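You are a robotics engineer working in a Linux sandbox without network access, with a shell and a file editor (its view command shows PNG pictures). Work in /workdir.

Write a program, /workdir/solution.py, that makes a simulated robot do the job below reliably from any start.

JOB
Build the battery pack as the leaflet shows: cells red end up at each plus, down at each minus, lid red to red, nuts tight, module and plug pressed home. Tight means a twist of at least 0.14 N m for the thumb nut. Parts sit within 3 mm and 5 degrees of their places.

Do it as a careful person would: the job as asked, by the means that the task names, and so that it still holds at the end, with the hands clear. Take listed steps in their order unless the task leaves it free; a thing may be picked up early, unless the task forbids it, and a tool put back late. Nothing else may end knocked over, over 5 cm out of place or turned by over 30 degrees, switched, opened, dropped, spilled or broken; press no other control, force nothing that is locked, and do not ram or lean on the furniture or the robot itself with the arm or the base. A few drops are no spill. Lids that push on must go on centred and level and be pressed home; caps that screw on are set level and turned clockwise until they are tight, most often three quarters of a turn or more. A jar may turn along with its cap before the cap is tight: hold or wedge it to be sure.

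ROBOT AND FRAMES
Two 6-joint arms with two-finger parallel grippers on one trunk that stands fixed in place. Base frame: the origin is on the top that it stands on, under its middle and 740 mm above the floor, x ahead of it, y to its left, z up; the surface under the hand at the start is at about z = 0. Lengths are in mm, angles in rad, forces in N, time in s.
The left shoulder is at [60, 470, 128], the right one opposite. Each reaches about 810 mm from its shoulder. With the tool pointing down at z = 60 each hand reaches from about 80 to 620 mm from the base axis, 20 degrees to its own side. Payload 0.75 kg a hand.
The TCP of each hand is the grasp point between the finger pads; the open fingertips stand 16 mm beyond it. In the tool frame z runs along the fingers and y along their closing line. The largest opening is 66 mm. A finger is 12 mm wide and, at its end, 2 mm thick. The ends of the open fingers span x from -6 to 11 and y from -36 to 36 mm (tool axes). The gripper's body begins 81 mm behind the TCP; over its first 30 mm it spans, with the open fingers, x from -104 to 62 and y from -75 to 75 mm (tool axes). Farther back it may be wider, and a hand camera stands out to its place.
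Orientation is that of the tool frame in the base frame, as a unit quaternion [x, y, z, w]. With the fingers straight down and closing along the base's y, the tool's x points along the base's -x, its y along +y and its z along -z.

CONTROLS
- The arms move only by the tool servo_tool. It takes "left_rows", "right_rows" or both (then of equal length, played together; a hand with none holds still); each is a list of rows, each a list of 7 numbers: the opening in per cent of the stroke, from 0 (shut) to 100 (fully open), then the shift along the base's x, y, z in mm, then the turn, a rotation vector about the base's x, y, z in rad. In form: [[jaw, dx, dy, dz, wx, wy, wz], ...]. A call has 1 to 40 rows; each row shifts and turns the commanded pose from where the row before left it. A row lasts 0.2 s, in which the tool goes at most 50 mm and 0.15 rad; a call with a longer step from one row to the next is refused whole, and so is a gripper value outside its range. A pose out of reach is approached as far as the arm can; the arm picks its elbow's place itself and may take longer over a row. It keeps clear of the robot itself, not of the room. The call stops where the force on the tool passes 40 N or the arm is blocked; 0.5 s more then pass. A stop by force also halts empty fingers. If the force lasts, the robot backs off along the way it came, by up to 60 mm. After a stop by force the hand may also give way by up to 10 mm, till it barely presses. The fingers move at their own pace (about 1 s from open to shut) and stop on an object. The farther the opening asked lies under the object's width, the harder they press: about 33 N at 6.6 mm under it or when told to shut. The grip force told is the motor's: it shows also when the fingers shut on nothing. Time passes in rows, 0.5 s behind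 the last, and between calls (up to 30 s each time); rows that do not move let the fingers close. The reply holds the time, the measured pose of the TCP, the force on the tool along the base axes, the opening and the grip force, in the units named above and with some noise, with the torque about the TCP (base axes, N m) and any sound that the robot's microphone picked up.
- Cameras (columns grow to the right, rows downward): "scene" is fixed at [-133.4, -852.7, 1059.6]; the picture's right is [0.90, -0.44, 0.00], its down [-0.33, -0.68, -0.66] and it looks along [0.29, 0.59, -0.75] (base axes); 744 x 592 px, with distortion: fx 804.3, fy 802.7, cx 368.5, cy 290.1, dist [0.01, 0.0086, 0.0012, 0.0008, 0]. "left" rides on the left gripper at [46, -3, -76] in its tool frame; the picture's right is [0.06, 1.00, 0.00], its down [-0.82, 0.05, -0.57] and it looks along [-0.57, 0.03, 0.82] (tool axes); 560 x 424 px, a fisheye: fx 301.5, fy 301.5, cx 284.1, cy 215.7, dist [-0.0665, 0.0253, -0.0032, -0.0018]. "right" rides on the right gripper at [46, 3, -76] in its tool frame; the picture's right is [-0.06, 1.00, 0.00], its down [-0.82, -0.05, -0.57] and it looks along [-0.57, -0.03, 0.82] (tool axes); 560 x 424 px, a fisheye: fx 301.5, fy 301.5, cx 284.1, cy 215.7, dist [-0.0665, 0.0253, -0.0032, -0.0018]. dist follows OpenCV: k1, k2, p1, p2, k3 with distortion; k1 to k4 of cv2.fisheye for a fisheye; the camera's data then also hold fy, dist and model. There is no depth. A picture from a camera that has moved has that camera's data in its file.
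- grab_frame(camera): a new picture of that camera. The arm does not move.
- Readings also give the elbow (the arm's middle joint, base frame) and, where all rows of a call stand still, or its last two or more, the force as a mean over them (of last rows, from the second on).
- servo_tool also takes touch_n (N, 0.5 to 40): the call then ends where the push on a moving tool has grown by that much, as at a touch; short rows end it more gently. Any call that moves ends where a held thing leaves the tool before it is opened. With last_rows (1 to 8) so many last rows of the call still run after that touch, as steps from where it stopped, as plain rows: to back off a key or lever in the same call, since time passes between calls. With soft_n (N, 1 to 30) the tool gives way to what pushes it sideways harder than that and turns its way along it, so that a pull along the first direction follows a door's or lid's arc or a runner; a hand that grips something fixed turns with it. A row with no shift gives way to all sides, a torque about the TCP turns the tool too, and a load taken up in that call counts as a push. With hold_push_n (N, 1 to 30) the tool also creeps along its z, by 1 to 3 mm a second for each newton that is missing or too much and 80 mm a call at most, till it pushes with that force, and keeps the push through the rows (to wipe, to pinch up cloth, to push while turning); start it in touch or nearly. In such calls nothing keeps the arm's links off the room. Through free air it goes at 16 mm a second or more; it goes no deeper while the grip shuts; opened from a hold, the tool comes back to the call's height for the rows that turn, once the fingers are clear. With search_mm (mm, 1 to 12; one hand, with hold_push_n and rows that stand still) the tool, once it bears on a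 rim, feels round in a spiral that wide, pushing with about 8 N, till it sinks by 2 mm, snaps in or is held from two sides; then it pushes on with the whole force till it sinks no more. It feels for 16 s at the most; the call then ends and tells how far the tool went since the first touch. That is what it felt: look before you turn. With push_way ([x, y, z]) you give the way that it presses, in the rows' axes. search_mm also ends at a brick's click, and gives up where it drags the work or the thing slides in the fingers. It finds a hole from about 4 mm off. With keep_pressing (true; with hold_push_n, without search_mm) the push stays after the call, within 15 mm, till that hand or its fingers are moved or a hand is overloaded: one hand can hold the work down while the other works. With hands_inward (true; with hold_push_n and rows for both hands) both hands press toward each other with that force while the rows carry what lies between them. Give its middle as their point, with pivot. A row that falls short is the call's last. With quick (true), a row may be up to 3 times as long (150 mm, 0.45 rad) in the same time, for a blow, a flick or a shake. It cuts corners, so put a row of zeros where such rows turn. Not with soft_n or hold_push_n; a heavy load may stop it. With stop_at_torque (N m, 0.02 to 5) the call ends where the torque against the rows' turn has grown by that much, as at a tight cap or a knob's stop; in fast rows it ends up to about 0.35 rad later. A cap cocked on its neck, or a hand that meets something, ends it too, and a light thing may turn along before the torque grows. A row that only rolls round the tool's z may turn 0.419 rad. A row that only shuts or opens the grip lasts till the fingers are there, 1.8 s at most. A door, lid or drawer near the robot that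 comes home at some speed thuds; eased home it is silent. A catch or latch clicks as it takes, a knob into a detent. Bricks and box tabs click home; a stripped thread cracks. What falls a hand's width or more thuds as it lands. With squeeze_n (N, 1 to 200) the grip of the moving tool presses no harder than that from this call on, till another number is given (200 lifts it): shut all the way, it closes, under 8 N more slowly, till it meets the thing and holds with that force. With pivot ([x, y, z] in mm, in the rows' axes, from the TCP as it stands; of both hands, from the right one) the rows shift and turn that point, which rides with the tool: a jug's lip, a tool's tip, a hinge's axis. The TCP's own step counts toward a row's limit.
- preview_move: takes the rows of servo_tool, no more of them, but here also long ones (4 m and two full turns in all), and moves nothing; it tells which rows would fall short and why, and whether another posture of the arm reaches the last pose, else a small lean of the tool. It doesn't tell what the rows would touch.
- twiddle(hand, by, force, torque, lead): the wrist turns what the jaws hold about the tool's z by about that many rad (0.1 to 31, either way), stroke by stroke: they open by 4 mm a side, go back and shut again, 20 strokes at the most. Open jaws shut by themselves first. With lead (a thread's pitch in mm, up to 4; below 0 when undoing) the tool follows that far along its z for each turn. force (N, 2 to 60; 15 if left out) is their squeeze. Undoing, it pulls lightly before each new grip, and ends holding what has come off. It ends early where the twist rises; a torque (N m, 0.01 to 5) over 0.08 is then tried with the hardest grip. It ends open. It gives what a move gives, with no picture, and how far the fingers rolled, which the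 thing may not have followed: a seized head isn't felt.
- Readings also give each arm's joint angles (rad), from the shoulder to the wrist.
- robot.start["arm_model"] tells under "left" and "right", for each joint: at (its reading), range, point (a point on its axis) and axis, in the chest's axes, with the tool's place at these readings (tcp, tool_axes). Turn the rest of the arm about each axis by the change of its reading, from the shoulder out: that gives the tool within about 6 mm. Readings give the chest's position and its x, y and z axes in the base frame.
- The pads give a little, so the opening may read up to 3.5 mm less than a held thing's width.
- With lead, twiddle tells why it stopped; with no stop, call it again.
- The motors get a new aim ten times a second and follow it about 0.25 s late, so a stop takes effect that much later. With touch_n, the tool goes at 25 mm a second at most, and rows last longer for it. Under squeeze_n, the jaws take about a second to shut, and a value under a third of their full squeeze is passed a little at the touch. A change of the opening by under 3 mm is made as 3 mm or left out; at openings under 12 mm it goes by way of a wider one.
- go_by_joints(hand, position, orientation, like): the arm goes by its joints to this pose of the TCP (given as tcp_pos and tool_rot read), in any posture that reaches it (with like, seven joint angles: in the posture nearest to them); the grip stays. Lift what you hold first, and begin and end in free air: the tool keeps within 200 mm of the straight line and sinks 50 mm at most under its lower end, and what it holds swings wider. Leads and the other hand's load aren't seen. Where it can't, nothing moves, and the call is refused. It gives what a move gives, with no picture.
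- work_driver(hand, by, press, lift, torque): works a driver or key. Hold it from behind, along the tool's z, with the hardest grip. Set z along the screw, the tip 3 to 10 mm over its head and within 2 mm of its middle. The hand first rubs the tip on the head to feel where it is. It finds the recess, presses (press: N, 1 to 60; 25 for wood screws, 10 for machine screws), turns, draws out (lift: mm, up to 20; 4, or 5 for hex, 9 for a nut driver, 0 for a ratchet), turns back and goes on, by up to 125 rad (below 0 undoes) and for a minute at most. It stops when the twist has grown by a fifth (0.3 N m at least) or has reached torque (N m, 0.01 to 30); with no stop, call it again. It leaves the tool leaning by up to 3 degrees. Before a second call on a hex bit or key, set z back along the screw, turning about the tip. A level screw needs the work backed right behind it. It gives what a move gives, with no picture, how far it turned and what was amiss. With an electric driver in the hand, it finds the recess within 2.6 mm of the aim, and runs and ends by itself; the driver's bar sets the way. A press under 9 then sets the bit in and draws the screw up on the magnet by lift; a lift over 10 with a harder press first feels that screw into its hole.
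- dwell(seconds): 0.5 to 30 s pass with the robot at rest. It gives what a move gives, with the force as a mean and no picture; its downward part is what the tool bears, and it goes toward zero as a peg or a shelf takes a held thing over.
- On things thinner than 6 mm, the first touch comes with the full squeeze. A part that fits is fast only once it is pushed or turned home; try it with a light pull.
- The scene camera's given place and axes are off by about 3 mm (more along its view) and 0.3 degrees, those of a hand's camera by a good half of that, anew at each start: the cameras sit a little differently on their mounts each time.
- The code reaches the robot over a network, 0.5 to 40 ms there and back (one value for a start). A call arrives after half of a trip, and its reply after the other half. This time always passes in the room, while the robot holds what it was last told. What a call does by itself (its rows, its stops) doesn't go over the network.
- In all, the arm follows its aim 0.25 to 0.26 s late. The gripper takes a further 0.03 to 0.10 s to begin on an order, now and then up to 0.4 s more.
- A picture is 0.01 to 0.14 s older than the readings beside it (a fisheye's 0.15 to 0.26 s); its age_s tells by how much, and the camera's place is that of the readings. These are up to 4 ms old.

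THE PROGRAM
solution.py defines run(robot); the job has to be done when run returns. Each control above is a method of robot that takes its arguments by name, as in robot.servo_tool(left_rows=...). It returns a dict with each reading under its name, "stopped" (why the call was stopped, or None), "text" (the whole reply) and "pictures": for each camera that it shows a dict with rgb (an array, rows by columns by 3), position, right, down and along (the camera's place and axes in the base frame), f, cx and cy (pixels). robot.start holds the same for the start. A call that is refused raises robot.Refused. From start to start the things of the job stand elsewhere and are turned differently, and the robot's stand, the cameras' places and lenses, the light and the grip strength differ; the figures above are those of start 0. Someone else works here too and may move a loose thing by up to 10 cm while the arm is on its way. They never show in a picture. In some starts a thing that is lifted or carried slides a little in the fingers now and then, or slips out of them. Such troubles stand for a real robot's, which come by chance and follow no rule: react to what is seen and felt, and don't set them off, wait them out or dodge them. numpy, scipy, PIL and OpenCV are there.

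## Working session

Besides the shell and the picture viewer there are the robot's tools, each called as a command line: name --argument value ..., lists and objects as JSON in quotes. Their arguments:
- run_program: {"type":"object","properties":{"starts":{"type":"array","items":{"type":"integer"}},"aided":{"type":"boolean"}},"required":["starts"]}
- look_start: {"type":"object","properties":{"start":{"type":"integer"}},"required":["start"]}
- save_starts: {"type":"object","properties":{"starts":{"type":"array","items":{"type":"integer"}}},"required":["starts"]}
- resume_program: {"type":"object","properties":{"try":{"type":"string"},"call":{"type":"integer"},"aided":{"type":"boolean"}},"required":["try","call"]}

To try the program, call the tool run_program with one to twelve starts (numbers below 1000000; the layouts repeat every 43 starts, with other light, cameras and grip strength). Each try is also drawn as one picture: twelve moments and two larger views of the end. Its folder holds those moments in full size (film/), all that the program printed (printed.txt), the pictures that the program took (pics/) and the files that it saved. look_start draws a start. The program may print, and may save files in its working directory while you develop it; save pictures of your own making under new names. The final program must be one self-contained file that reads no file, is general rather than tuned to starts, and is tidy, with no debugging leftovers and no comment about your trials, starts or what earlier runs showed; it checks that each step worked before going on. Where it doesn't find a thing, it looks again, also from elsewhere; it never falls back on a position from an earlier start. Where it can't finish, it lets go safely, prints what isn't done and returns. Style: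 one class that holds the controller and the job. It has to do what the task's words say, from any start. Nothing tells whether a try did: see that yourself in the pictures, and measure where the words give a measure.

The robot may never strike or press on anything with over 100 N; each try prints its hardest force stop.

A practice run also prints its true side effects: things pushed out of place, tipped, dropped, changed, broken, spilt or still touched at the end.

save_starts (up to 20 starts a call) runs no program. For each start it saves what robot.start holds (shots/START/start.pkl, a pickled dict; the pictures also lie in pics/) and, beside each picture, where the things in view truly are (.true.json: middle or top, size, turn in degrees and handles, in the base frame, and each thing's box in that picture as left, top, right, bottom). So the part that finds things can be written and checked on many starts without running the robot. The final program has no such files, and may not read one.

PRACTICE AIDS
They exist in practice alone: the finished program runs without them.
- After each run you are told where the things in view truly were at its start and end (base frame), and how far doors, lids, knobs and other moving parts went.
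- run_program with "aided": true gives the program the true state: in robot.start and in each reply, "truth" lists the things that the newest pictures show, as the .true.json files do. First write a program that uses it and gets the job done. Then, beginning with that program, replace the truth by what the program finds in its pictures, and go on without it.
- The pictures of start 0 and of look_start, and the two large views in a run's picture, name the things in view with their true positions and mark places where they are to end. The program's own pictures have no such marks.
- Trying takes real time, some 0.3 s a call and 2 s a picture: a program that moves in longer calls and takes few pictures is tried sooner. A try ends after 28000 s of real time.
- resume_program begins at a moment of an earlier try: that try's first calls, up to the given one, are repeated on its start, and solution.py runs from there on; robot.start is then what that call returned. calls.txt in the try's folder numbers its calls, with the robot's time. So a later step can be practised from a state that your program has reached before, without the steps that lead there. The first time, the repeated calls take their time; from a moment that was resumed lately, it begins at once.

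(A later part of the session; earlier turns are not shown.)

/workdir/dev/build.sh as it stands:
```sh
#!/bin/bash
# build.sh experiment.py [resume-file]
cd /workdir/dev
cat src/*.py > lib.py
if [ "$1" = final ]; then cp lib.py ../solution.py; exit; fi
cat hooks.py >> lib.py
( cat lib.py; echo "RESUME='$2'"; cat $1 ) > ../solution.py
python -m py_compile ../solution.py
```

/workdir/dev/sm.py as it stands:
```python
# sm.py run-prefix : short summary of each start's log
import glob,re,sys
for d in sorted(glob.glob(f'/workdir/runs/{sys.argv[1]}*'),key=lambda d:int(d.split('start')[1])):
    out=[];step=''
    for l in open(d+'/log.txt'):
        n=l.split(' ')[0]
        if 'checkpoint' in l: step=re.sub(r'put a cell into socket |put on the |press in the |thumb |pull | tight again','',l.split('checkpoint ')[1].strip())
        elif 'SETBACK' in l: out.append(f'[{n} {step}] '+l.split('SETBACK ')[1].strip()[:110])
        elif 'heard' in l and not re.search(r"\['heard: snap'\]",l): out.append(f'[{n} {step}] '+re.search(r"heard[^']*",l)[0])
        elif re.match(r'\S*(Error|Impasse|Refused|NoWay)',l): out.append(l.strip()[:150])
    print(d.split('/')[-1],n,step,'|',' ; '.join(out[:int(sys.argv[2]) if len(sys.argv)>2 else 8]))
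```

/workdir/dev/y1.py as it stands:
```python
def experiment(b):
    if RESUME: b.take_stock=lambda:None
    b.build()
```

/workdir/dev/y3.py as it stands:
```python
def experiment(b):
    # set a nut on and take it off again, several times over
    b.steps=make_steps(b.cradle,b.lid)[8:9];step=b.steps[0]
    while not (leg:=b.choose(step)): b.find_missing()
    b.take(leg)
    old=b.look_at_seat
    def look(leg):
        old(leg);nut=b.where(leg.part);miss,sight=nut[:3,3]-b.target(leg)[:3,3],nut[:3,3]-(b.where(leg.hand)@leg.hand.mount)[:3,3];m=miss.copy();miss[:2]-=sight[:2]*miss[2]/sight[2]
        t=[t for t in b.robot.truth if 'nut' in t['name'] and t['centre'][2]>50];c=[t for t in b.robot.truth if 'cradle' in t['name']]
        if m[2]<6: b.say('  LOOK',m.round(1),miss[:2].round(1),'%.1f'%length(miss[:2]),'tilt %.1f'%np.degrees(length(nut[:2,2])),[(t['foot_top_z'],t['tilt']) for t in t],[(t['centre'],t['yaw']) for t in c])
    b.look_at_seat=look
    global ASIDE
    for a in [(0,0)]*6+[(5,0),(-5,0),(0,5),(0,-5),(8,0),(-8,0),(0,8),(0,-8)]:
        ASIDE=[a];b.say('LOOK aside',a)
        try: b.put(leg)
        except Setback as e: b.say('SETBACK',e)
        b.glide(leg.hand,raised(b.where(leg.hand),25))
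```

```bash
cd /workdir/runs; grep "LOOK\|thread\|heard\|Error\|nudge" 034_start5/log.txt | cut -c1-170 | sed 's/ F \[.*//; s/\[(\[2[23].*//; s/ lower True.*//; s/^[0-9]* *//' | tr '\n' ' ' | sed 's/LOOK aside/\n/g; s/nudge//g; s/  */ /g'
```

```text
 [ 0.5 -0.2 0.3] 
 (0, 0) [-0.3 0.1 -0.1] [ 0. -0.5 -1.3] [ 0. -0.5 1.2] LOOK [ 0.3 -0.2 0.4] [ 0.3 -0. ] 0.3 tilt 0.6 [([90.0, 106.0], 0)] thread True 
 (0, 0) [1. 0.2 0.5] [ 0.8 -0.7 -0.4] [-0.8 -0.3 -0.2] [-0.6 0.4 0.3] [-0.3 1.3 1. ] [ 0.2 -0.7 -0.4] [ 0.2 -0.9 -1.2] [ 0.5 -0.6 0.3] [ 0.6 -0.4 1.2] LOOK [0.4 0.2 0.5] [0.5 0.4] 0.6 tilt 0.4 [([90.0, 106.0], 0)] thread True 
 (0, 0) [0.8 0.1 0.4] [ 0.7 -0.4 -0.3] [ 0.6 -0.6 -0.8] [ 0.6 0.1 -0.1] [0.2 0.1 0.3] [ 0. -0. 1.5] LOOK [ 0.3 -0.2 0.4] [ 0.3 -0. ] 0.3 tilt 0.4 [([90.0, 106.0], 0)] thread True 
 (0, 0) [-0.2 -0.4 0.2] [ 0.2 -0.3 -0.1] [ 0.3 -1. 1.6] LOOK [ 0.1 -0.5 0.5] [ 0.1 -0.3] 0.3 tilt 0.7 [([90.0, 106.0], 0)] thread True 
 (0, 0) [0.4 0. 0.9] [ 0.4 -0.3 -1.2] [ 0.5 -0.5 1.2] LOOK [ 0.1 -0.8 0.7] [ 0.2 -0.4] 0.4 tilt 0.5 [([90.0, 106.0], 0)] thread True 
 (0, 0) [-0.7 -0.6 -0.3] [ 0.3 -0.8 -1.4] [ 0.4 0.1 -0.2] [0.9 2.1 1.8] [-0.1 -0.5 -1.1] [-0.1 -0.4 1.4] LOOK [ 0.1 -0.7 0.5] [ 0.1 -0.4] 0.5 tilt 0.4 [([90.0, 106.0], 0)] thread True 
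 (5, 0) [-0.1 0.4 1.5] [ 0.3 -0.1 0.5] [ 0.5 -0. 0.1] [0.6 0.3 2.6] LOOK [ 2.5 0. -3.1] [ 2.2 -1.5] 2.7 tilt 0.6 [([85.0, 102.0], 2)] thread False [2.5 3.3] 
 (-5, 0) [-0.6 -0.7 0.3] [-0.4 -0.2 0.3] [0.5 2.2 1.9] [0.3 0.4 0.1] [0.4 0.5 2.5] LOOK [2.9 2.1 1.6] [3. 2.9] 4.2 tilt 0.4 [([90.0, 107.0], 1)] thread False [3.6 1.7] 
 (0, 5) [-0.3 -0.6 -0.3] [-0.1 0.2 1.7] [0.2 1. 1.1] [0.1 0.6 0.1] [ 0.1 0.5 -0. ] [0.1 0.7 2.4] LOOK [-0.8 1. 2. ] [-0.6 2.1] 2.2 tilt 1.0 [([90.0, 107.0], 3)] thread False [1.2 2.2] 
 (0, -5) [-1.3 0.1 0.1] [-1.1 -0.1 -2.8] [-0.5 -0.2 -1.9] [2.7 0.6 1.1] [ 2.7 -0.1 0.1] [0.9 0.5 0.2] [ 0.1 -0.3 -0.8] [ 0.3 -0.1 1.6] LOOK [-0.2 -0.5 0.6] [-0.1 -0.1] 0.2 tilt 0.1 [([89.0, 106.0], 1)] thread True 
 (8, 0) [ 1. 0.4 -0. ] [0.1 1.1 0.9] [-0.1 1.7 0.7] [-0.3 0.4 -0.4] [-0.4 0.3 0.3] [-0.2 0.9 2.7] LOOK [-0.1 3.2 1.6] [-0. 4.] 4.0 tilt 0.6 [([90.0, 107.0], 1)] thread False [3.1 1.8] 
 (-8, 0) [ 0.2 -0.4 -1.6] [ 0.1 -0.4 -1.4] [ 0.1 -0.5 1.5] LOOK [-0.1 -0.8 0.7] [-0.1 -0.4] 0.4 tilt 0.7 [([90.0, 106.0], 0)] thread True 
 (0, 8) [-0.9 -0.7 -0.3] [-0.7 -0.5 -0.2] [-0.6 -0.3 -0. ] [-0.1 2.3 1.9] [ 1.3 -1.2 -0.7] [ 1.5 -1.4 -0.8] [ 1.5 -1.3 -0.8] [ 1.4 -1.1 1.7] LOOK [ 0.2 -0.6 0.4] [ 0.2 -0.4] 0.5 tilt 0.5 [([90.0, 106.0], 0)] thread True 
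 (0, -8) [ 0.5 -0.1 -0.1] [ 0.6 -0. 0.3] [0.6 0.1 0.1] [0.6 0.1 0. ] [0.5 0.2 0. ] [0.6 0.6 2.4] LOOK [2.1 1.3 1.6] [2.2 2.1] 3.1 tilt 0.6 [([90.0, 107.0], 1)] thread False [2.4 1.8] 
```

```bash
cd /workdir/dev; export OMP_NUM_THREADS=1; ./build.sh y1.py; cd /tmp; timeout 500 python /workdir/dev/fake.py 4 2>&1 | tail -3
```

```text
solution.Impasse: repeated: the cell is not where it was

4 setbacks; real 182 s
```

run_program --starts '[0,2,5,6,7,8,9,10,11,12,13,14]' --aided true

```text
start 0: the program ran to its end; ended at 521 s after 207 calls; force stops 0; side effects: none; picture: runs/035_start0/film.png
truly, at the start (base frame, mm): cell cradle middle [189.0, -118.0, 45.0], turned -142.0 degrees; teal cell middle [322.0, 80.0, 38.0], turned -102.0 degrees; teal cell middle [291.0, 126.0, 38.0], turned -52.0 degrees; teal cell middle [275.0, 51.0, 38.0], turned -2.0 degrees; teal cell middle [283.0, 88.0, 38.0], turned 48.0 degrees; teal cell middle [416.0, 187.0, 9.0], turned 7.0 degrees; teal cell middle [314.0, 43.0, 38.0], turned 148.0 degrees; yellow cell spacer middle [152.0, -316.0, 6.0], turned 172.0 degrees; contact lid middle [302.0, -353.0, 10.0], turned -79.0 degrees; thumb nut middle [352.0, -140.0, 8.0], turned -102.0 degrees; thumb nut middle [327.0, -214.0, 8.0], turned 97.0 degrees; blue protection module middle [121.0, 251.0, 9.0], turned -33.0 degrees; orange link plug middle [393.0, -369.0, 6.0], turned -44.0 degrees; cell stand middle [303.0, 84.0, 10.0], turned -102.0 degrees; battery pack leaflet middle [558.0, -91.0, 133.0], turned -84.0 degrees
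truly, at the end (base frame, mm): cell cradle middle [189.0, -117.0, 45.0], turned -142.0 degrees; teal cell middle [197.0, -110.0, 43.0], turned -67.0 degrees; teal cell middle [290.0, 127.0, 38.0], turned -52.0 degrees; teal cell middle [233.0, -83.0, 43.0], turned -178.0 degrees; teal cell middle [282.0, 89.0, 38.0], turned 48.0 degrees; teal cell middle [163.0, -138.0, 43.0], turned 113.0 degrees; teal cell middle [215.0, -97.0, 43.0], turned 108.0 degrees; yellow cell spacer middle [152.0, -316.0, 6.0], turned 172.0 degrees; contact lid middle [302.0, -353.0, 10.0], turned -79.0 degrees; blue protection module middle [121.0, 251.0, 9.0], turned -33.0 degrees; orange link plug middle [393.0, -369.0, 6.0], turned -44.0 degrees; battery pack leaflet middle [558.0, -91.0, 133.0], turned -84.0 degrees; cell stand middle [302.0, 85.0, 10.0], turned -102.0 degrees
parts if part.local is None))
<run_path>.Impasse: can't find the cell

1 setbacks; real 357 s

start 2: the program ran to its end; ended at 1405 s after 724 calls; force stops 0; side effects: none; picture: runs/035_start2/film.png
truly, at the start (base frame, mm): 
truly, at the end (base frame, mm): cell cradle middle [354.0, 106.0, 45.0], turned 82.0 degrees; teal cell middle [358.0, 139.0, 42.0], turned 128.0 degrees; teal cell middle [350.0, 73.0, 42.0], turned -47.0 degrees; teal cell middle [347.0, 52.0, 42.0], turned 49.0 degrees; teal cell middle [361.0, 160.0, 42.0], turned 68.0 degrees; teal cell middle [352.0, 95.0, 42.0], turned -32.0 degrees; teal cell middle [355.0, 117.0, 42.0], turned 137.0 degrees; yellow cell spacer middle [354.0, 106.0, 69.0], turned -98.0 degrees; contact lid middle [354.0, 106.0, 84.0], turned 83.0 degrees; thumb nut middle [343.0, 28.0, 93.0], turned 116.0 degrees;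 thumb nut middle [364.0, 184.0, 93.0], turned -26.0 degrees; blue protection module middle [351.0, 84.0, 95.0], turned 82.0 degrees; orange link plug middle [359.0, 142.0, 102.0], turned 82.0 degrees; cell stand middle [228.0, 143.0, 10.0], turned -56.0 degrees
2 setbacks; real 1076 s

start 5: the program ran to its end; ended at 1308 s after 659 calls; force stops 0; side effects: none; picture: runs/035_start5/film.png
truly, at the start (base frame, mm): cell cradle middle [229.0, -11.0, 45.0], turned 39.0 degrees; teal cell middle [177.0, 232.0, 38.0], turned -105.0 degrees; teal cell middle [149.0, 279.0, 38.0], turned -55.0 degrees; teal cell middle [246.0, 163.0, 9.0], turned 73.0 degrees; teal cell middle [139.0, 242.0, 38.0], turned 45.0 degrees; teal cell middle [187.0, 268.0, 38.0], turned 95.0 degrees; teal cell middle [167.0, 195.0, 38.0], turned 145.0 degrees; yellow cell spacer middle [27.0, -161.0, 6.0], turned -92.0 degrees; contact lid middle [293.0, -288.0, 10.0], turned -50.0 degrees; thumb nut middle [399.0, -74.0, 8.0], turned -21.0 degrees; thumb nut middle [408.0, -133.0, 8.0], turned -155.0 degrees; blue protection module middle [326.0, 205.0, 9.0], turned -46.0 degrees; orange link plug middle [426.0, -282.0, 6.0], turned 143.0 degrees; battery pack leaflet middle [552.0, 9.0, 133.0], turned -86.0 degrees; cell stand middle [158.0, 237.0, 10.0], turned -105.0 degrees
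truly, at the end (base frame, mm): cell cradle middle [229.0, -11.0, 45.0], turned 39.0 degrees; teal cell middle [221.0, -18.0, 42.0], turned -110.0 degrees; teal cell middle [272.0, 24.0, 42.0], turned 44.0 degrees; teal cell middle [187.0, -45.0, 42.0], turned -76.0 degrees; teal cell middle [204.0, -32.0, 42.0], turned 65.0 degrees; yellow cell spacer middle [230.0, -11.0, 69.0], turned -142.0 degrees; contact lid middle [230.0, -11.0, 84.0], turned 39.0 degrees; thumb nut middle [168.0, -60.0, 93.0], turned -52.0 degrees; thumb nut middle [291.0, 39.0, 93.0], turned 162.0 degrees; blue protection module middle [213.0, -24.0, 96.0], turned 39.0 degrees; orange link plug middle [258.0, 12.0, 102.0], turned -142.0 degrees; cell stand middle [158.0, 237.0, 10.0], turned -105.0 degrees
1 setbacks; real 958 s

start 6: the program ran to its end; ended at 1176 s after 588 calls; force stops 0; side effects: none; picture: runs/035_start6/film.png
truly, at the start (base frame, mm): cell cradle middle [175.0, -32.0, 45.0], turned 36.0 degrees; teal cell middle [183.0, 227.0, 38.0], turned -61.0 degrees; teal cell middle [130.0, 241.0, 38.0], turned -11.0 degrees; teal cell middle [166.0, 175.0, 38.0], turned 39.0 degrees; teal cell middle [148.0, 208.0, 38.0], turned 89.0 degrees; teal cell middle [314.0, 200.0, 9.0], turned -22.0 degrees; teal cell middle [201.0, 194.0, 38.0], turned -171.0 degrees; yellow cell spacer middle [75.0, -234.0, 6.0], turned -88.0 degrees; contact lid middle [274.0, -249.0, 10.0], turned -103.0 degrees; thumb nut middle [322.0, -89.0, 8.0], turned 83.0 degrees; thumb nut middle [351.0, -261.0, 8.0], turned 27.0 degrees; blue protection module middle [314.0, 397.0, 9.0], turned -98.0 degrees; orange link plug middle [462.0, -280.0, 6.0], turned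 48.0 degrees; battery pack leaflet middle [507.0, 24.0, 133.0], turned -94.0 degrees; cell stand middle [166.0, 218.0, 10.0], turned -61.0 degrees
truly, at the end (base frame, mm): cell cradle middle [175.0, -35.0, 45.0], turned 34.0 degrees; teal cell middle [166.0, -41.0, 42.0], turned 79.0 degrees; teal cell middle [148.0, -53.0, 42.0], turned -95.0 degrees; teal cell middle [130.0, -66.0, 42.0], turned -3.0 degrees; teal cell middle [185.0, -29.0, 42.0], turned 88.0 degrees; yellow cell spacer middle [175.0, -35.0, 69.0], turned -147.0 degrees; contact lid middle [176.0, -35.0, 84.0], turned 34.0 degrees; thumb nut middle [110.0, -79.0, 93.0], turned 44.0 degrees; thumb nut middle [241.0, 9.0, 93.0], turned 29.0 degrees; blue protection module middle [158.0, -47.0, 95.0], turned 33.0 degrees; orange link plug middle [206.0, -15.0, 102.0], turned -147.0 degrees; cell stand middle [166.0, 218.0, 10.0], turned -62.0 degrees
0 setbacks; real 938 s

start 7: the program ran to its end; ended at 1184 s after 608 calls; force stops 0; side effects: none; picture: runs/035_start7/film.png
truly, at the start (base frame, mm): cell cradle middle [241.0, 64.0, 45.0], turned 63.0 degrees; teal cell middle [331.0, 300.0, 9.0], turned 168.0 degrees; teal cell middle [221.0, 322.0, 38.0], turned -44.0 degrees; teal cell middle [216.0, 246.0, 38.0], turned 6.0 degrees; teal cell middle [219.0, 284.0, 38.0], turned 56.0 degrees; teal cell middle [261.0, 319.0, 38.0], turned 106.0 degrees; teal cell middle [256.0, 243.0, 38.0], turned 156.0 degrees; yellow cell spacer middle [120.0, -54.0, 6.0], turned 92.0 degrees; contact lid middle [223.0, -165.0, 10.0], turned -108.0 degrees; thumb nut middle [344.0, -61.0, 8.0], turned -90.0 degrees; thumb nut middle [419.0, -108.0, 8.0], turned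 -54.0 degrees; blue protection module middle [287.0, 465.0, 9.0], turned -44.0 degrees; orange link plug middle [427.0, -158.0, 6.0], turned -31.0 degrees; battery pack leaflet middle [495.0, 144.0, 133.0], turned -86.0 degrees; cell stand middle [239.0, 283.0, 10.0], turned -94.0 degrees
truly, at the end (base frame, mm): cell cradle middle [236.0, 57.0, 45.0], turned 66.0 degrees; yellow cell spacer middle [237.0, 57.0, 69.0], turned 65.0 degrees; contact lid middle [237.0, 57.0, 84.0], turned 66.0 degrees; thumb nut middle [204.0, -15.0, 93.0], turned -111.0 degrees; thumb nut middle [269.0, 129.0, 93.0], turned -149.0 degrees; blue protection module middle [228.0, 37.0, 95.0], turned 66.0 degrees; orange link plug middle [252.0, 90.0, 102.0], turned 66.0 degrees; cell stand middle [238.0, 283.0, 10.0], turned -94.0 degrees; battery pack leaflet middle [495.0, 144.0, 133.0], turned -86.0 degrees
0 setbacks; real 892 s

start 8: the program ran to its end; ended at 1428 s after 679 calls; force stops 0; side effects: link plug is still touched; picture: runs/035_start8/film.png
truly, at the start (base frame, mm): 
truly, at the end (base frame, mm): cell cradle middle [276.0, -9.0, 45.0], turned -113.0 degrees; teal cell middle [297.0, 41.0, 42.0], turned 121.0 degrees; teal cell middle [254.0, -59.0, 42.0], turned 73.0 degrees; teal cell middle [263.0, -39.0, 42.0], turned 175.0 degrees; teal cell middle [272.0, -19.0, 42.0], turned 37.0 degrees; teal cell middle [280.0, 1.0, 42.0], turned -149.0 degrees; teal cell middle [289.0, 21.0, 42.0], turned 92.0 degrees; yellow cell spacer middle [276.0, -8.0, 69.0], turned -113.0 degrees; contact lid middle [276.0, -9.0, 84.0], turned -113.0 degrees; thumb nut middle [245.0, -82.0, 93.0], turned -108.0 degrees; thumb nut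 middle [307.0, 64.0, 93.0], turned 116.0 degrees; blue protection module middle [284.0, 12.0, 95.0], turned -113.0 degrees; orange link plug middle [308.0, -465.0, 219.0], turned -93.0 degrees; cell stand middle [317.0, 189.0, 10.0], turned -89.0 degrees
.parts if part.local is None))
<run_path>.Impasse: can't find the lid

1 setbacks; real 1033 s

start 9: the program ran to its end; ended at 1241 s after 625 calls; force stops 0; side effects: none; picture: runs/035_start9/film.png
truly, at the start (base frame, mm): 
truly, at the end (base frame, mm): cell cradle middle [228.0, 23.0, 45.0], turned -57.0 degrees; teal cell middle [199.0, 69.0, 42.0], turned 167.0 degrees; teal cell middle [258.0, -23.0, 42.0], turned -37.0 degrees; teal cell middle [246.0, -5.0, 42.0], turned 33.0 degrees; teal cell middle [235.0, 14.0, 42.0], turned 92.0 degrees; teal cell middle [222.0, 32.0, 42.0], turned -12.0 degrees; teal cell middle [210.0, 51.0, 42.0], turned 163.0 degrees; yellow cell spacer middle [228.0, 23.0, 69.0], turned 123.0 degrees; contact lid middle [228.0, 23.0, 84.0], turned -57.0 degrees; thumb nut middle [271.0, -43.0, 93.0], turned -31.0 degrees; thumb nut middle [185.0, 90.0, 93.0], turned 138.0 degrees; blue protection module middle [216.0, 42.0, 95.0], turned -57.0 degrees; orange link plug middle [248.0, -7.0, 102.0], turned 124.0 degrees; cell stand middle [264.0, 203.0, 10.0], turned -88.0 degrees
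1 setbacks; real 932 s

start 10: the program ran to its end; ended at 1351 s after 697 calls; force stops 0; side effects: none; picture: runs/035_start10/film.png
truly, at the start (base frame, mm): cell cradle middle [442.0, 349.0, 45.0], turned -53.0 degrees; teal cell middle [163.0, 184.0, 38.0], turned -91.0 degrees; teal cell middle [124.0, 223.0, 38.0], turned -41.0 degrees; teal cell middle [122.0, 147.0, 38.0], turned 9.0 degrees; teal cell middle [123.0, 185.0, 38.0], turned 59.0 degrees; teal cell middle [164.0, 222.0, 38.0], turned 109.0 degrees; teal cell middle [162.0, 146.0, 38.0], turned 159.0 degrees; yellow cell spacer middle [232.0, -4.0, 6.0], turned -128.0 degrees; contact lid middle [220.0, -249.0, 10.0], turned -113.0 degrees; thumb nut middle [324.0, -118.0, 8.0], turned 17.0 degrees; thumb nut middle [326.0, -221.0, 8.0], turned 154.0 degrees; blue protection module middle [305.0, 366.0, 9.0], turned 19.0 degrees; orange link plug middle [364.0, -309.0, 6.0], turned 126.0 degrees; battery pack leaflet middle [528.0, -28.0, 133.0], turned -95.0 degrees; cell stand middle [143.0, 185.0, 10.0], turned -91.0 degrees
truly, at the end (base frame, mm): cell cradle middle [441.0, 348.0, 45.0], turned -52.0 degrees; teal cell middle [462.0, 321.0, 42.0], turned -172.0 degrees; teal cell middle [475.0, 304.0, 42.0], turned -18.0 degrees; teal cell middle [408.0, 391.0, 42.0], turned 92.0 degrees; teal cell middle [448.0, 339.0, 42.0], turned 97.0 degrees; teal cell middle [435.0, 356.0, 42.0], turned 21.0 degrees; teal cell middle [421.0, 374.0, 42.0], turned -178.0 degrees; yellow cell spacer middle [441.0, 347.0, 69.0], turned -53.0 degrees; contact lid middle [441.0, 347.0, 84.0], turned -52.0 degrees; thumb nut middle [393.0, 410.0, 93.0], turned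 31.0 degrees; thumb nut middle [489.0, 285.0, 93.0], turned 64.0 degrees; blue protection module middle [427.0, 365.0, 95.0], turned -52.0 degrees; orange link plug middle [463.0, 319.0, 102.0], turned 128.0 degrees; cell stand middle [143.0, 185.0, 10.0], turned -91.0 degrees
2 setbacks; real 1020 s

start 11: the program ran to its end; ended at 1164 s after 597 calls; force stops 0; side effects: none; picture: runs/035_start11/film.png
truly, at the start (base frame, mm): cell cradle middle [167.0, -29.0, 45.0], turned -176.0 degrees; teal cell middle [129.0, 120.0, 38.0], turned -60.0 degrees; teal cell middle [76.0, 133.0, 38.0], turned -10.0 degrees; teal cell middle [114.0, 67.0, 38.0], turned 40.0 degrees; teal cell middle [95.0, 100.0, 38.0], turned 90.0 degrees; teal cell middle [228.0, 221.0, 9.0], turned -13.0 degrees; teal cell middle [148.0, 88.0, 38.0], turned -170.0 degrees; yellow cell spacer middle [-10.0, -160.0, 6.0], turned -57.0 degrees; contact lid middle [223.0, -232.0, 10.0], turned -84.0 degrees; thumb nut middle [321.0, -162.0, 8.0], turned -64.0 degrees; thumb nut middle [312.0, -261.0, 8.0], turned -144.0 degrees; blue protection module middle [126.0, 335.0, 9.0], turned 3.0 degrees; orange link plug middle [391.0, -307.0, 6.0], turned 60.0 degrees; battery pack leaflet middle [437.0, 81.0, 133.0], turned -90.0 degrees; cell stand middle [112.0, 110.0, 10.0], turned -60.0 degrees
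truly, at the end (base frame, mm): cell cradle middle [166.0, -24.0, 45.0], turned -177.0 degrees; teal cell middle [177.0, -23.0, 42.0], turned 33.0 degrees; teal cell middle [200.0, -22.0, 42.0], turned 53.0 degrees; teal cell middle [221.0, -20.0, 42.0], turned 149.0 degrees; teal cell middle [111.0, -26.0, 42.0], turned -177.0 degrees; teal cell middle [133.0, -25.0, 42.0], turned -2.0 degrees; teal cell middle [156.0, -24.0, 42.0], turned -122.0 degrees; yellow cell spacer middle [167.0, -23.0, 69.0], turned -177.0 degrees; contact lid middle [167.0, -23.0, 84.0], turned -177.0 degrees; thumb nut middle [88.0, -28.0, 93.0], turned 139.0 degrees; thumb nut middle [245.0, -19.0, 93.0], turned -160.0 degrees; blue protection module middle [188.0, -22.0, 95.0], turned -178.0 degrees; orange link plug middle [391.0, -307.0, 6.0], turned 60.0 degrees; battery pack leaflet middle [437.0, 81.0, 133.0], turned -90.0 degrees
^
<run_path>.Impasse: repeated: no way to bring the plug to its place

5 setbacks; real 881 s

start 12: the program ran to its end; ended at 1219 s after 620 calls; force stops 0; side effects: none; picture: runs/035_start12/film.png
truly, at the start (base frame, mm): 
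truly, at the end (base frame, mm): cell cradle middle [179.0, 51.0, 45.0], turned -178.0 degrees; teal cell middle [234.0, 54.0, 42.0], turned -144.0 degrees; teal cell middle [124.0, 49.0, 42.0], turned 156.0 degrees; teal cell middle [190.0, 52.0, 42.0], turned -133.0 degrees; teal cell middle [168.0, 51.0, 42.0], turned 153.0 degrees; teal cell middle [146.0, 50.0, 42.0], turned -101.0 degrees; teal cell middle [212.0, 53.0, 42.0], turned 174.0 degrees; yellow cell spacer middle [179.0, 52.0, 69.0], turned -178.0 degrees; contact lid middle [179.0, 51.0, 84.0], turned -178.0 degrees; thumb nut middle [100.0, 48.0, 93.0], turned -74.0 degrees; thumb nut middle [258.0, 54.0, 93.0], turned -41.0 degrees; blue protection module middle [201.0, 52.0, 95.0], turned -178.0 degrees; orange link plug middle [377.0, -213.0, 6.0], turned 30.0 degrees; battery pack leaflet middle [559.0, 47.0, 133.0], turned -103.0 degrees; cell stand middle [326.0, 195.0, 10.0], turned -119.0 degrees
^
<run_path>.Impasse: repeated: no way to bring the plug to its place

5 setbacks; real 919 s

start 13: the program ran to its end; ended at 1067 s after 518 calls; force stops 0; side effects: none; picture: runs/035_start13/film.png
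truly, at the start (base frame, mm): 
truly, at the end (base frame, mm): cell cradle middle [197.0, 47.0, 45.0], turned -96.0 degrees; teal cell middle [198.0, 59.0, 42.0], turned 144.0 degrees; teal cell middle [191.0, -8.0, 42.0], turned -107.0 degrees; teal cell middle [193.0, 15.0, 42.0], turned 50.0 degrees; teal cell middle [196.0, 36.0, 42.0], turned 54.0 degrees; teal cell middle [203.0, 102.0, 42.0], turned -32.0 degrees; teal cell middle [200.0, 80.0, 42.0], turned 95.0 degrees; yellow cell spacer middle [196.0, 48.0, 69.0], turned 84.0 degrees; contact lid middle [197.0, 47.0, 84.0], turned -96.0 degrees; thumb nut middle [189.0, -31.0, 93.0], turned -173.0 degrees; thumb nut middle [206.0, 126.0, 93.0], turned -40.0 degrees; blue protection module middle [199.0, 70.0, 95.0], turned -96.0 degrees; orange link plug middle [193.0, 12.0, 102.0], turned -96.0 degrees; cell stand middle [215.0, 241.0, 10.0], turned -115.0 degrees
0 setbacks; real 826 s

start 14: the program ran to its end; ended at 1405 s after 707 calls; force stops 0; side effects: none; picture: runs/035_start14/film.png
truly, at the start (base frame, mm): cell cradle middle [213.0, 6.0, 45.0], turned -95.0 degrees; teal cell middle [199.0, 216.0, 38.0], turned -56.0 degrees; teal cell middle [144.0, 225.0, 38.0], turned -6.0 degrees; teal cell middle [187.0, 162.0, 38.0], turned 44.0 degrees; teal cell middle [166.0, 194.0, 38.0], turned 94.0 degrees; teal cell middle [358.0, 306.0, 9.0], turned 0.0 degrees; teal cell middle [220.0, 184.0, 38.0], turned -166.0 degrees; yellow cell spacer middle [116.0, -52.0, 6.0], turned -79.0 degrees; contact lid middle [176.0, -225.0, 10.0], turned 168.0 degrees; thumb nut middle [348.0, -74.0, 8.0], turned 1.0 degrees; thumb nut middle [319.0, -200.0,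 8.0], turned -43.0 degrees; blue protection module middle [131.0, 320.0, 9.0], turned -141.0 degrees; orange link plug middle [396.0, -280.0, 6.0], turned 128.0 degrees; battery pack leaflet middle [548.0, 55.0, 133.0], turned -94.0 degrees; cell stand middle [182.0, 205.0, 10.0], turned -56.0 degrees
truly, at the end (base frame, mm): cell cradle middle [216.0, 4.0, 45.0], turned -98.0 degrees; teal cell middle [218.0, 14.0, 42.0], turned 154.0 degrees; teal cell middle [221.0, 36.0, 42.0], turned -47.0 degrees; teal cell middle [224.0, 58.0, 42.0], turned 47.0 degrees; teal cell middle [208.0, -51.0, 42.0], turned 67.0 degrees; teal cell middle [212.0, -29.0, 42.0], turned 7.0 degrees; teal cell middle [215.0, -8.0, 42.0], turned 137.0 degrees; yellow cell spacer middle [216.0, 4.0, 69.0], turned -98.0 degrees; contact lid middle [216.0, 4.0, 84.0], turned -98.0 degrees; thumb nut middle [206.0, -75.0, 93.0], turned -28.0 degrees; thumb nut middle [227.0, 82.0, 93.0], turned -59.0 degrees; blue protection module middle [219.0, 26.0, 95.0], turned -98.0 degrees; orange link plug middle [211.0, -31.0, 102.0], turned 80.0 degrees; cell stand middle [182.0, 205.0, 10.0], turned -56.0 degrees
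1 setbacks; real 1040 s
```

```bash
cd /workdir/dev; python sm.py 035 8
```

```text
035_start0 
 2 | [140 2] the cell is not where it was ; <run_path>.Impasse: can't find the cell
035_start2 722 plug | [242 lid] the lid is not where it was ; [346 tighten nut 1] the cradle is not where it was
035_start5 658 plug | [585 plug] the plug is not where it was
035_start6 587 plug | 
035_start7 606 plug | 
035_start8 
 plug | [620 plug] the lid is not where it was ; <run_path>.Impasse: can't find the lid
035_start9 623 plug | [585 plug] heard: thud ; [585 plug] the right arm was stopped: stopped in row 13 (right hand): the held thing left the tool; the commanded pose is
035_start10 695 plug | [212 lid] the right arm was stopped: stopped in row 8 (right hand): the held thing left the tool; the commanded pose is  ; [244 lid] the lid is not where it was
035_start11 
 plug | [392 set on nut 2] the nut is not where it was ; [597 plug] no way to bring the plug to its place ; [597 plug] no way to bring the plug to its place ; [597 plug] no way to bring the plug to its place ; [597 plug] no way to bring the plug to its place ; <run_path>.Impasse: repeated: no way to bring the plug to its place
035_start12 
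 plug | [148 5] the cell doesn't go into its place ; [620 plug] no way to bring the plug to its place ; [620 plug] no way to bring the plug to its place ; [620 plug] no way to bring the plug to its place ; [620 plug] no way to bring the plug to its place ; <run_path>.Impasse: repeated: no way to bring the plug to its place
035_start13 516 plug | 
035_start14 706 plug | [307 lid] the lid is not where it was
```

```bash
cd /workdir/dev; wc -l src/*; cat src/10_geometry* src/20_parts*
```

```text
  107 src/10_geometry.py
  119 src/20_parts.py
  263 src/30_vision.py
  180 src/35_detect.py
   89 src/40_arm.py
   52 src/45_grasps.py
  255 src/50_state.py
  109 src/55_motion.py
  148 src/60_plan.py
  160 src/65_find.py
  305 src/70_skills.py
 1787 total
"""Builds the battery pack with two soft arms and their hand cameras.

The parts are found by colour and then followed by their edges. One Kalman filter holds the places of all parts and
the errors of both arms, so every picture also calibrates the arm that took it. Lengths are in mm, angles in rad.
"""
from functools import reduce
from types import SimpleNamespace

import cv2
import numpy as np
from scipy.linalg import block_diag
from scipy.spatial.transform import Rotation

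X, Y, Z = np.eye(3)


class Record(SimpleNamespace):
    """Named fields; two records are the same only if they are one."""
    __eq__, __ne__, __hash__ = object.__eq__, object.__ne__, object.__hash__


# ---------------------------------------------------------------- poses and lenses

def turn(vector):
    return cv2.Rodrigues(np.asarray(vector, float))[0]


def pose(position=(0, 0, 0), axes=np.eye(3)):
    result = np.eye(4)
    result[:3, :3], result[:3, 3] = axes, position
    return result


def spin(axis, angle):
    return pose(axes=turn(axis * angle))


def inverse(t):
    return pose(-t[:3, :3].T @ t[:3, 3], t[:3, :3].T)


def apply(t, points):
    return np.asarray(points, float) @ t[:3, :3].T + t[:3, 3]


def raised(t, height):
    result = t.copy()
    result[..., 2, 3] += height
    return result


def twist(v):
    return pose(v[:3], turn(v[3:]))


def untwist(t):
    return np.r_[t[:3, 3], Rotation.from_matrix(t[:3, :3]).as_rotvec()]


def adjoint(t):
    """Carries a small shift and turn from a frame into that frame's parent."""
    axes = t[:3, :3]
    return np.block([[axes, np.cross(t[:3, 3], axes.T).T], [np.zeros((3, 3)), axes]])


def length(v):
    return np.linalg.norm(v, axis=-1)


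def unit(v):
    return v / np.maximum(length(v), 1e-12)[..., None]


def lens_of(picture):
    """Every lens is taken as a fisheye; for an ordinary one, the series of the tangent gives the coefficients."""
    k = picture.get("dist", [0] * 5)
    if len(k) != 4:
        k = (1 / 3 + k[0], 2 / 15 + k[0] + k[1], 17 / 315, 62 / 2835)
    return Record(f=np.array([picture["f"], picture.get("fy", picture["f"])]),
                  centre=np.array([picture["cx"], picture["cy"]]), k=np.asarray(k, float))


def camera_pose(picture):
    axes = np.column_stack([picture[name] for name in ("right", "down", "along")])
    return pose(picture["position"], Rotation.from_matrix(axes).as_matrix())


def fisheye_gain(lens, angle):
    s = np.minimum(angle * angle, 1.96)
    return 1 + s * (lens.k[0] + s * (lens.k[1] + s * (lens.k[2] + s * lens.k[3])))


def project(lens, points):
    """Pixels of points given in the camera's frame."""
    radius = np.maximum(np.hypot(points[..., 0], points[..., 1]), 1e-9)
    angle = np.arctan2(radius, points[..., 2])
    return points[..., :2] * (angle * fisheye_gain(lens, angle) / radius)[..., None] * lens.f + lens.centre


def rays(lens, pixels):
    """Unit rays through pixels, in the camera's frame."""
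    flat = (np.asarray(pixels, float) - lens.centre) / lens.f
    angle = radius = np.maximum(length(flat), 1e-9)
    for _ in range(5):
        angle = radius / fisheye_gain(lens, angle)
    return np.concatenate([flat * (np.sin(angle) / radius)[..., None], np.cos(angle)[..., None]], -1)


# ---------------------------------------------------------------- the parts

TABLE, STEEL, BLACK, RED, WHITE, YELLOW, GREEN, TEAL, BRASS, ORANGE, BLUE, GREY, DARK, PIT, ANY = range(15)
SOCKETS = (np.arange(6) - 2.5) * 22.15
STUDS = (-79.1, 79.1)
STAND_HOLES = [(x, y) for x in (-38, 0, 38) for y in (-20, 20)]
PLATE_TOP, BLOCK_TOP, STAND_TOP, POST_TOP, STUD_TOP = 5.1, 23.1, 20, 62.7, 91
CELL_HALF, SPACER_HEIGHT, LID_HEIGHT, HEADER_TOP = 32.5, 12, 10.3, 19
MODULE_X, PLUG_X, CELL_IN_CRADLE, CELL_IN_STAND = -22, 36, 43, 37.7


def box(colour, x, y, z):
    return [0, colour, *[(a + b) / 2 for a, b in (x, y, z)], *[abs(b - a) / 2 for a, b in (x, y, z)]]


def disc(colour, x, y, radius, z):
    return [1, colour, x, y, (z[0] + z[1]) / 2, radius, radius, abs(z[1] - z[0]) / 2]


def span(width, middle=0.0):
    return middle - width / 2, middle + width / 2


def paint(z, layer=1):
    return z + 0.02 * (layer - 1), z + 0.02 * layer


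def make_shape(solids, step=1.25):
    """A part made of boxes and upright cylinders, with points along all its edges."""
    def along(half):
        count = max(1, int(2 * half / step))
        return (2 * np.arange(count) + 1) / count - 1

    solids, rows = np.array(solids, float), []
    for i, (is_round, colour, *_, hx, hy, hz) in enumerate(solids):
        levels, heights = (1,) if hz < 0.1 else (1, -1), along(hz) if hz > 1 else ()
        if is_round:
            rows += [(i, 0, np.cos(a), np.sin(a), z, -np.sin(a), np.cos(a), 0)
                     for z in levels for a in np.pi * along(np.pi * hx)]
            rows += [(i, side, 0, 0, z, 0, 0, 1) for side in (1, -1) for z in heights]
        elif colour != ANY:
            for side in (1, -1):
                rows += [(i, 0, t, side, z, 1, 0, 0) for z in levels for t in along(hx)]
                rows += [(i, 0, side, t, z, 0, 1, 0) for z in levels for t in along(hy)]
                rows += [(i, 0, side, y, t, 0, 0, 1) for y in (1, -1) for t in heights]
    rows, centre, half = np.reshape(rows, (-1, 8)), solids[:, 2:5], solids[:, 5:8]
    low, high = (centre - half).min(0), (centre + half).max(0)
    return Record(round=solids[:, 0] > 0, colour=solids[:, 1].astype(int), centre=centre, half=half, step=step,
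                  own=rows[:, 0].astype(int), side=rows[:, 1], at=rows[:, 2:5], tangent=rows[:, 5:8],
                  low=low, high=high, middle=(low + high) / 2, radius=length(high - low) / 2)


def cradle_solids():
    solids = [box(STEEL, span(196), span(72), (0, PLATE_TOP)),
              box(BLACK, span(137.3), span(30.4), (PLATE_TOP, BLOCK_TOP)),
              box(RED, span(9.5, -93.35), span(60.8), paint(PLATE_TOP))]
    for i, x in enumerate(SOCKETS):
        solids += [disc(PIT, x, 0, 10.4, paint(BLOCK_TOP)),
                   box(DARK if i % 2 else RED, span(16.3, x), span(16.2, -25.2), paint(PLATE_TOP)),
                   box(WHITE, span(11, x), span(2.7, -25.2), paint(PLATE_TOP, 2))]
        if i % 2 == 0:
            solids += [box(WHITE, span(2.7, x), span(11, -25.2), paint(PLATE_TOP, 2))]
    for x in STUDS:
        solids += [disc(STEEL, x, 0, 5.1, (PLATE_TOP, POST_TOP)), disc(STEEL, x, 0, 2.4, (POST_TOP, STUD_TOP))]
    return solids


def lid_solids():
    solids = [box(WHITE, span(174), span(30), (0, LID_HEIGHT)), box(GREEN, span(134.1), span(27.6), paint(LID_HEIGHT))]
    solids += [box(RED, (-87.02, -68.1), (7.4 * side, 15.02 * side), (0, LID_HEIGHT + 0.02)) for side in (1, -1)]
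    solids += [box(RED, (-87.04, -86.6), span(30.06), (0, LID_HEIGHT - 0.02))]
    solids += [disc(DARK, x, 0, 3.6, paint(LID_HEIGHT)) for x in STUDS]
    for x, y, long, wide in ((MODULE_X, 8.5, 36.4, 9.4), (MODULE_X, -8.5, 24.5, 9.2), (PLUG_X, 0, 18.2, 11.7)):
        solids += [box(BLACK, span(long, x), span(wide, y), (LID_HEIGHT + 0.02, HEADER_TOP)),
                   box(PIT, span(long - 3, x), span(wide - 3, y), paint(HEADER_TOP))]
    return solids


SHAPES = {kind: make_shape(solids) for kind, solids in dict(
    cradle=cradle_solids(),
    stand=[box(GREY, span(116), span(80), (0, STAND_TOP))]
    + [disc(DARK, x, y, 9.9, paint(STAND_TOP)) for x, y in STAND_HOLES],
    cell=[disc(TEAL, 0, 0, 9, span(2 * CELL_HALF)), disc(RED, 0, 0, 9.03, (25.2, 30.8)),
          disc(RED, 0, 0, 8, paint(CELL_HALF)), disc(STEEL, 0, 0, 3.4, paint(CELL_HALF, 2)),
          disc(STEEL, 0, 0, 6.9, (-CELL_HALF - 0.25, -CELL_HALF))],
    spacer=[box(YELLOW, span(174), span(30), (0, SPACER_HEIGHT))]
    + [disc(ANY, x, 0, 10.2, paint(SPACER_HEIGHT)) for x in SOCKETS]
    + [disc(ANY, x, 0, 3.6, paint(SPACER_HEIGHT)) for x in STUDS],
    lid=lid_solids(),
    nut=[disc(BRASS, 0, 0, 6.7, (0, 6.9)), disc(BRASS, 0, 0, 10.16, (6.9, 15.4)), disc(BRASS, 0, 0, 9.4, (15.4, 16)),
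         disc(ANY, 0, 0, 2.6, paint(16))],
    module=[box(BLUE, span(46), span(26), (8.1, 9.3)), box(STEEL, span(29.4, -5), span(12.5), (9.3, 18.2)),
            box(BLACK, span(7.2, 16.2), span(5.1), (9.3, 10.5)), box(BLACK, span(32.4), span(4.5, 8.5), (0, 8.1)),
            box(BLACK, span(20.5), span(4.5, -8.5), (0, 8.1))],
    plug=[box(ORANGE, span(18.6), span(11.4), (8.1, 22.5)), box(ORANGE, span(14), span(7.1), (0, 8.1)),
          box(ANY, span(12), span(3), (22.5, 32))]).items()}


def gaps(shape, points):
    """Signed distance from points, given in the part's frame, to the part."""
    nearest = np.full(points.shape[:-1], np.inf)
    for is_round, centre, half in zip(shape.round, shape.centre, shape.half):
        if half[2] > 0.2:
            out = abs(points - centre) - half
            if is_round:
                out[..., 0], out[..., 1] = length(points[..., :2] - centre[:2]) - half[0], -np.inf
            nearest = np.minimum(nearest, length(np.maximum(out, 0)) + np.minimum(out.max(-1), 0))
    return nearest



def gaps_to(scene, points):
    return np.min([gaps(shape, apply(inverse(where), points)) for shape, where in scene], axis=0)


def corners_of(shape):
    """The corners of a part's box, and the points half way between them."""
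    return np.stack(np.meshgrid(*np.linspace(shape.low, shape.high, 3).T), -1).reshape(-1, 3)
```

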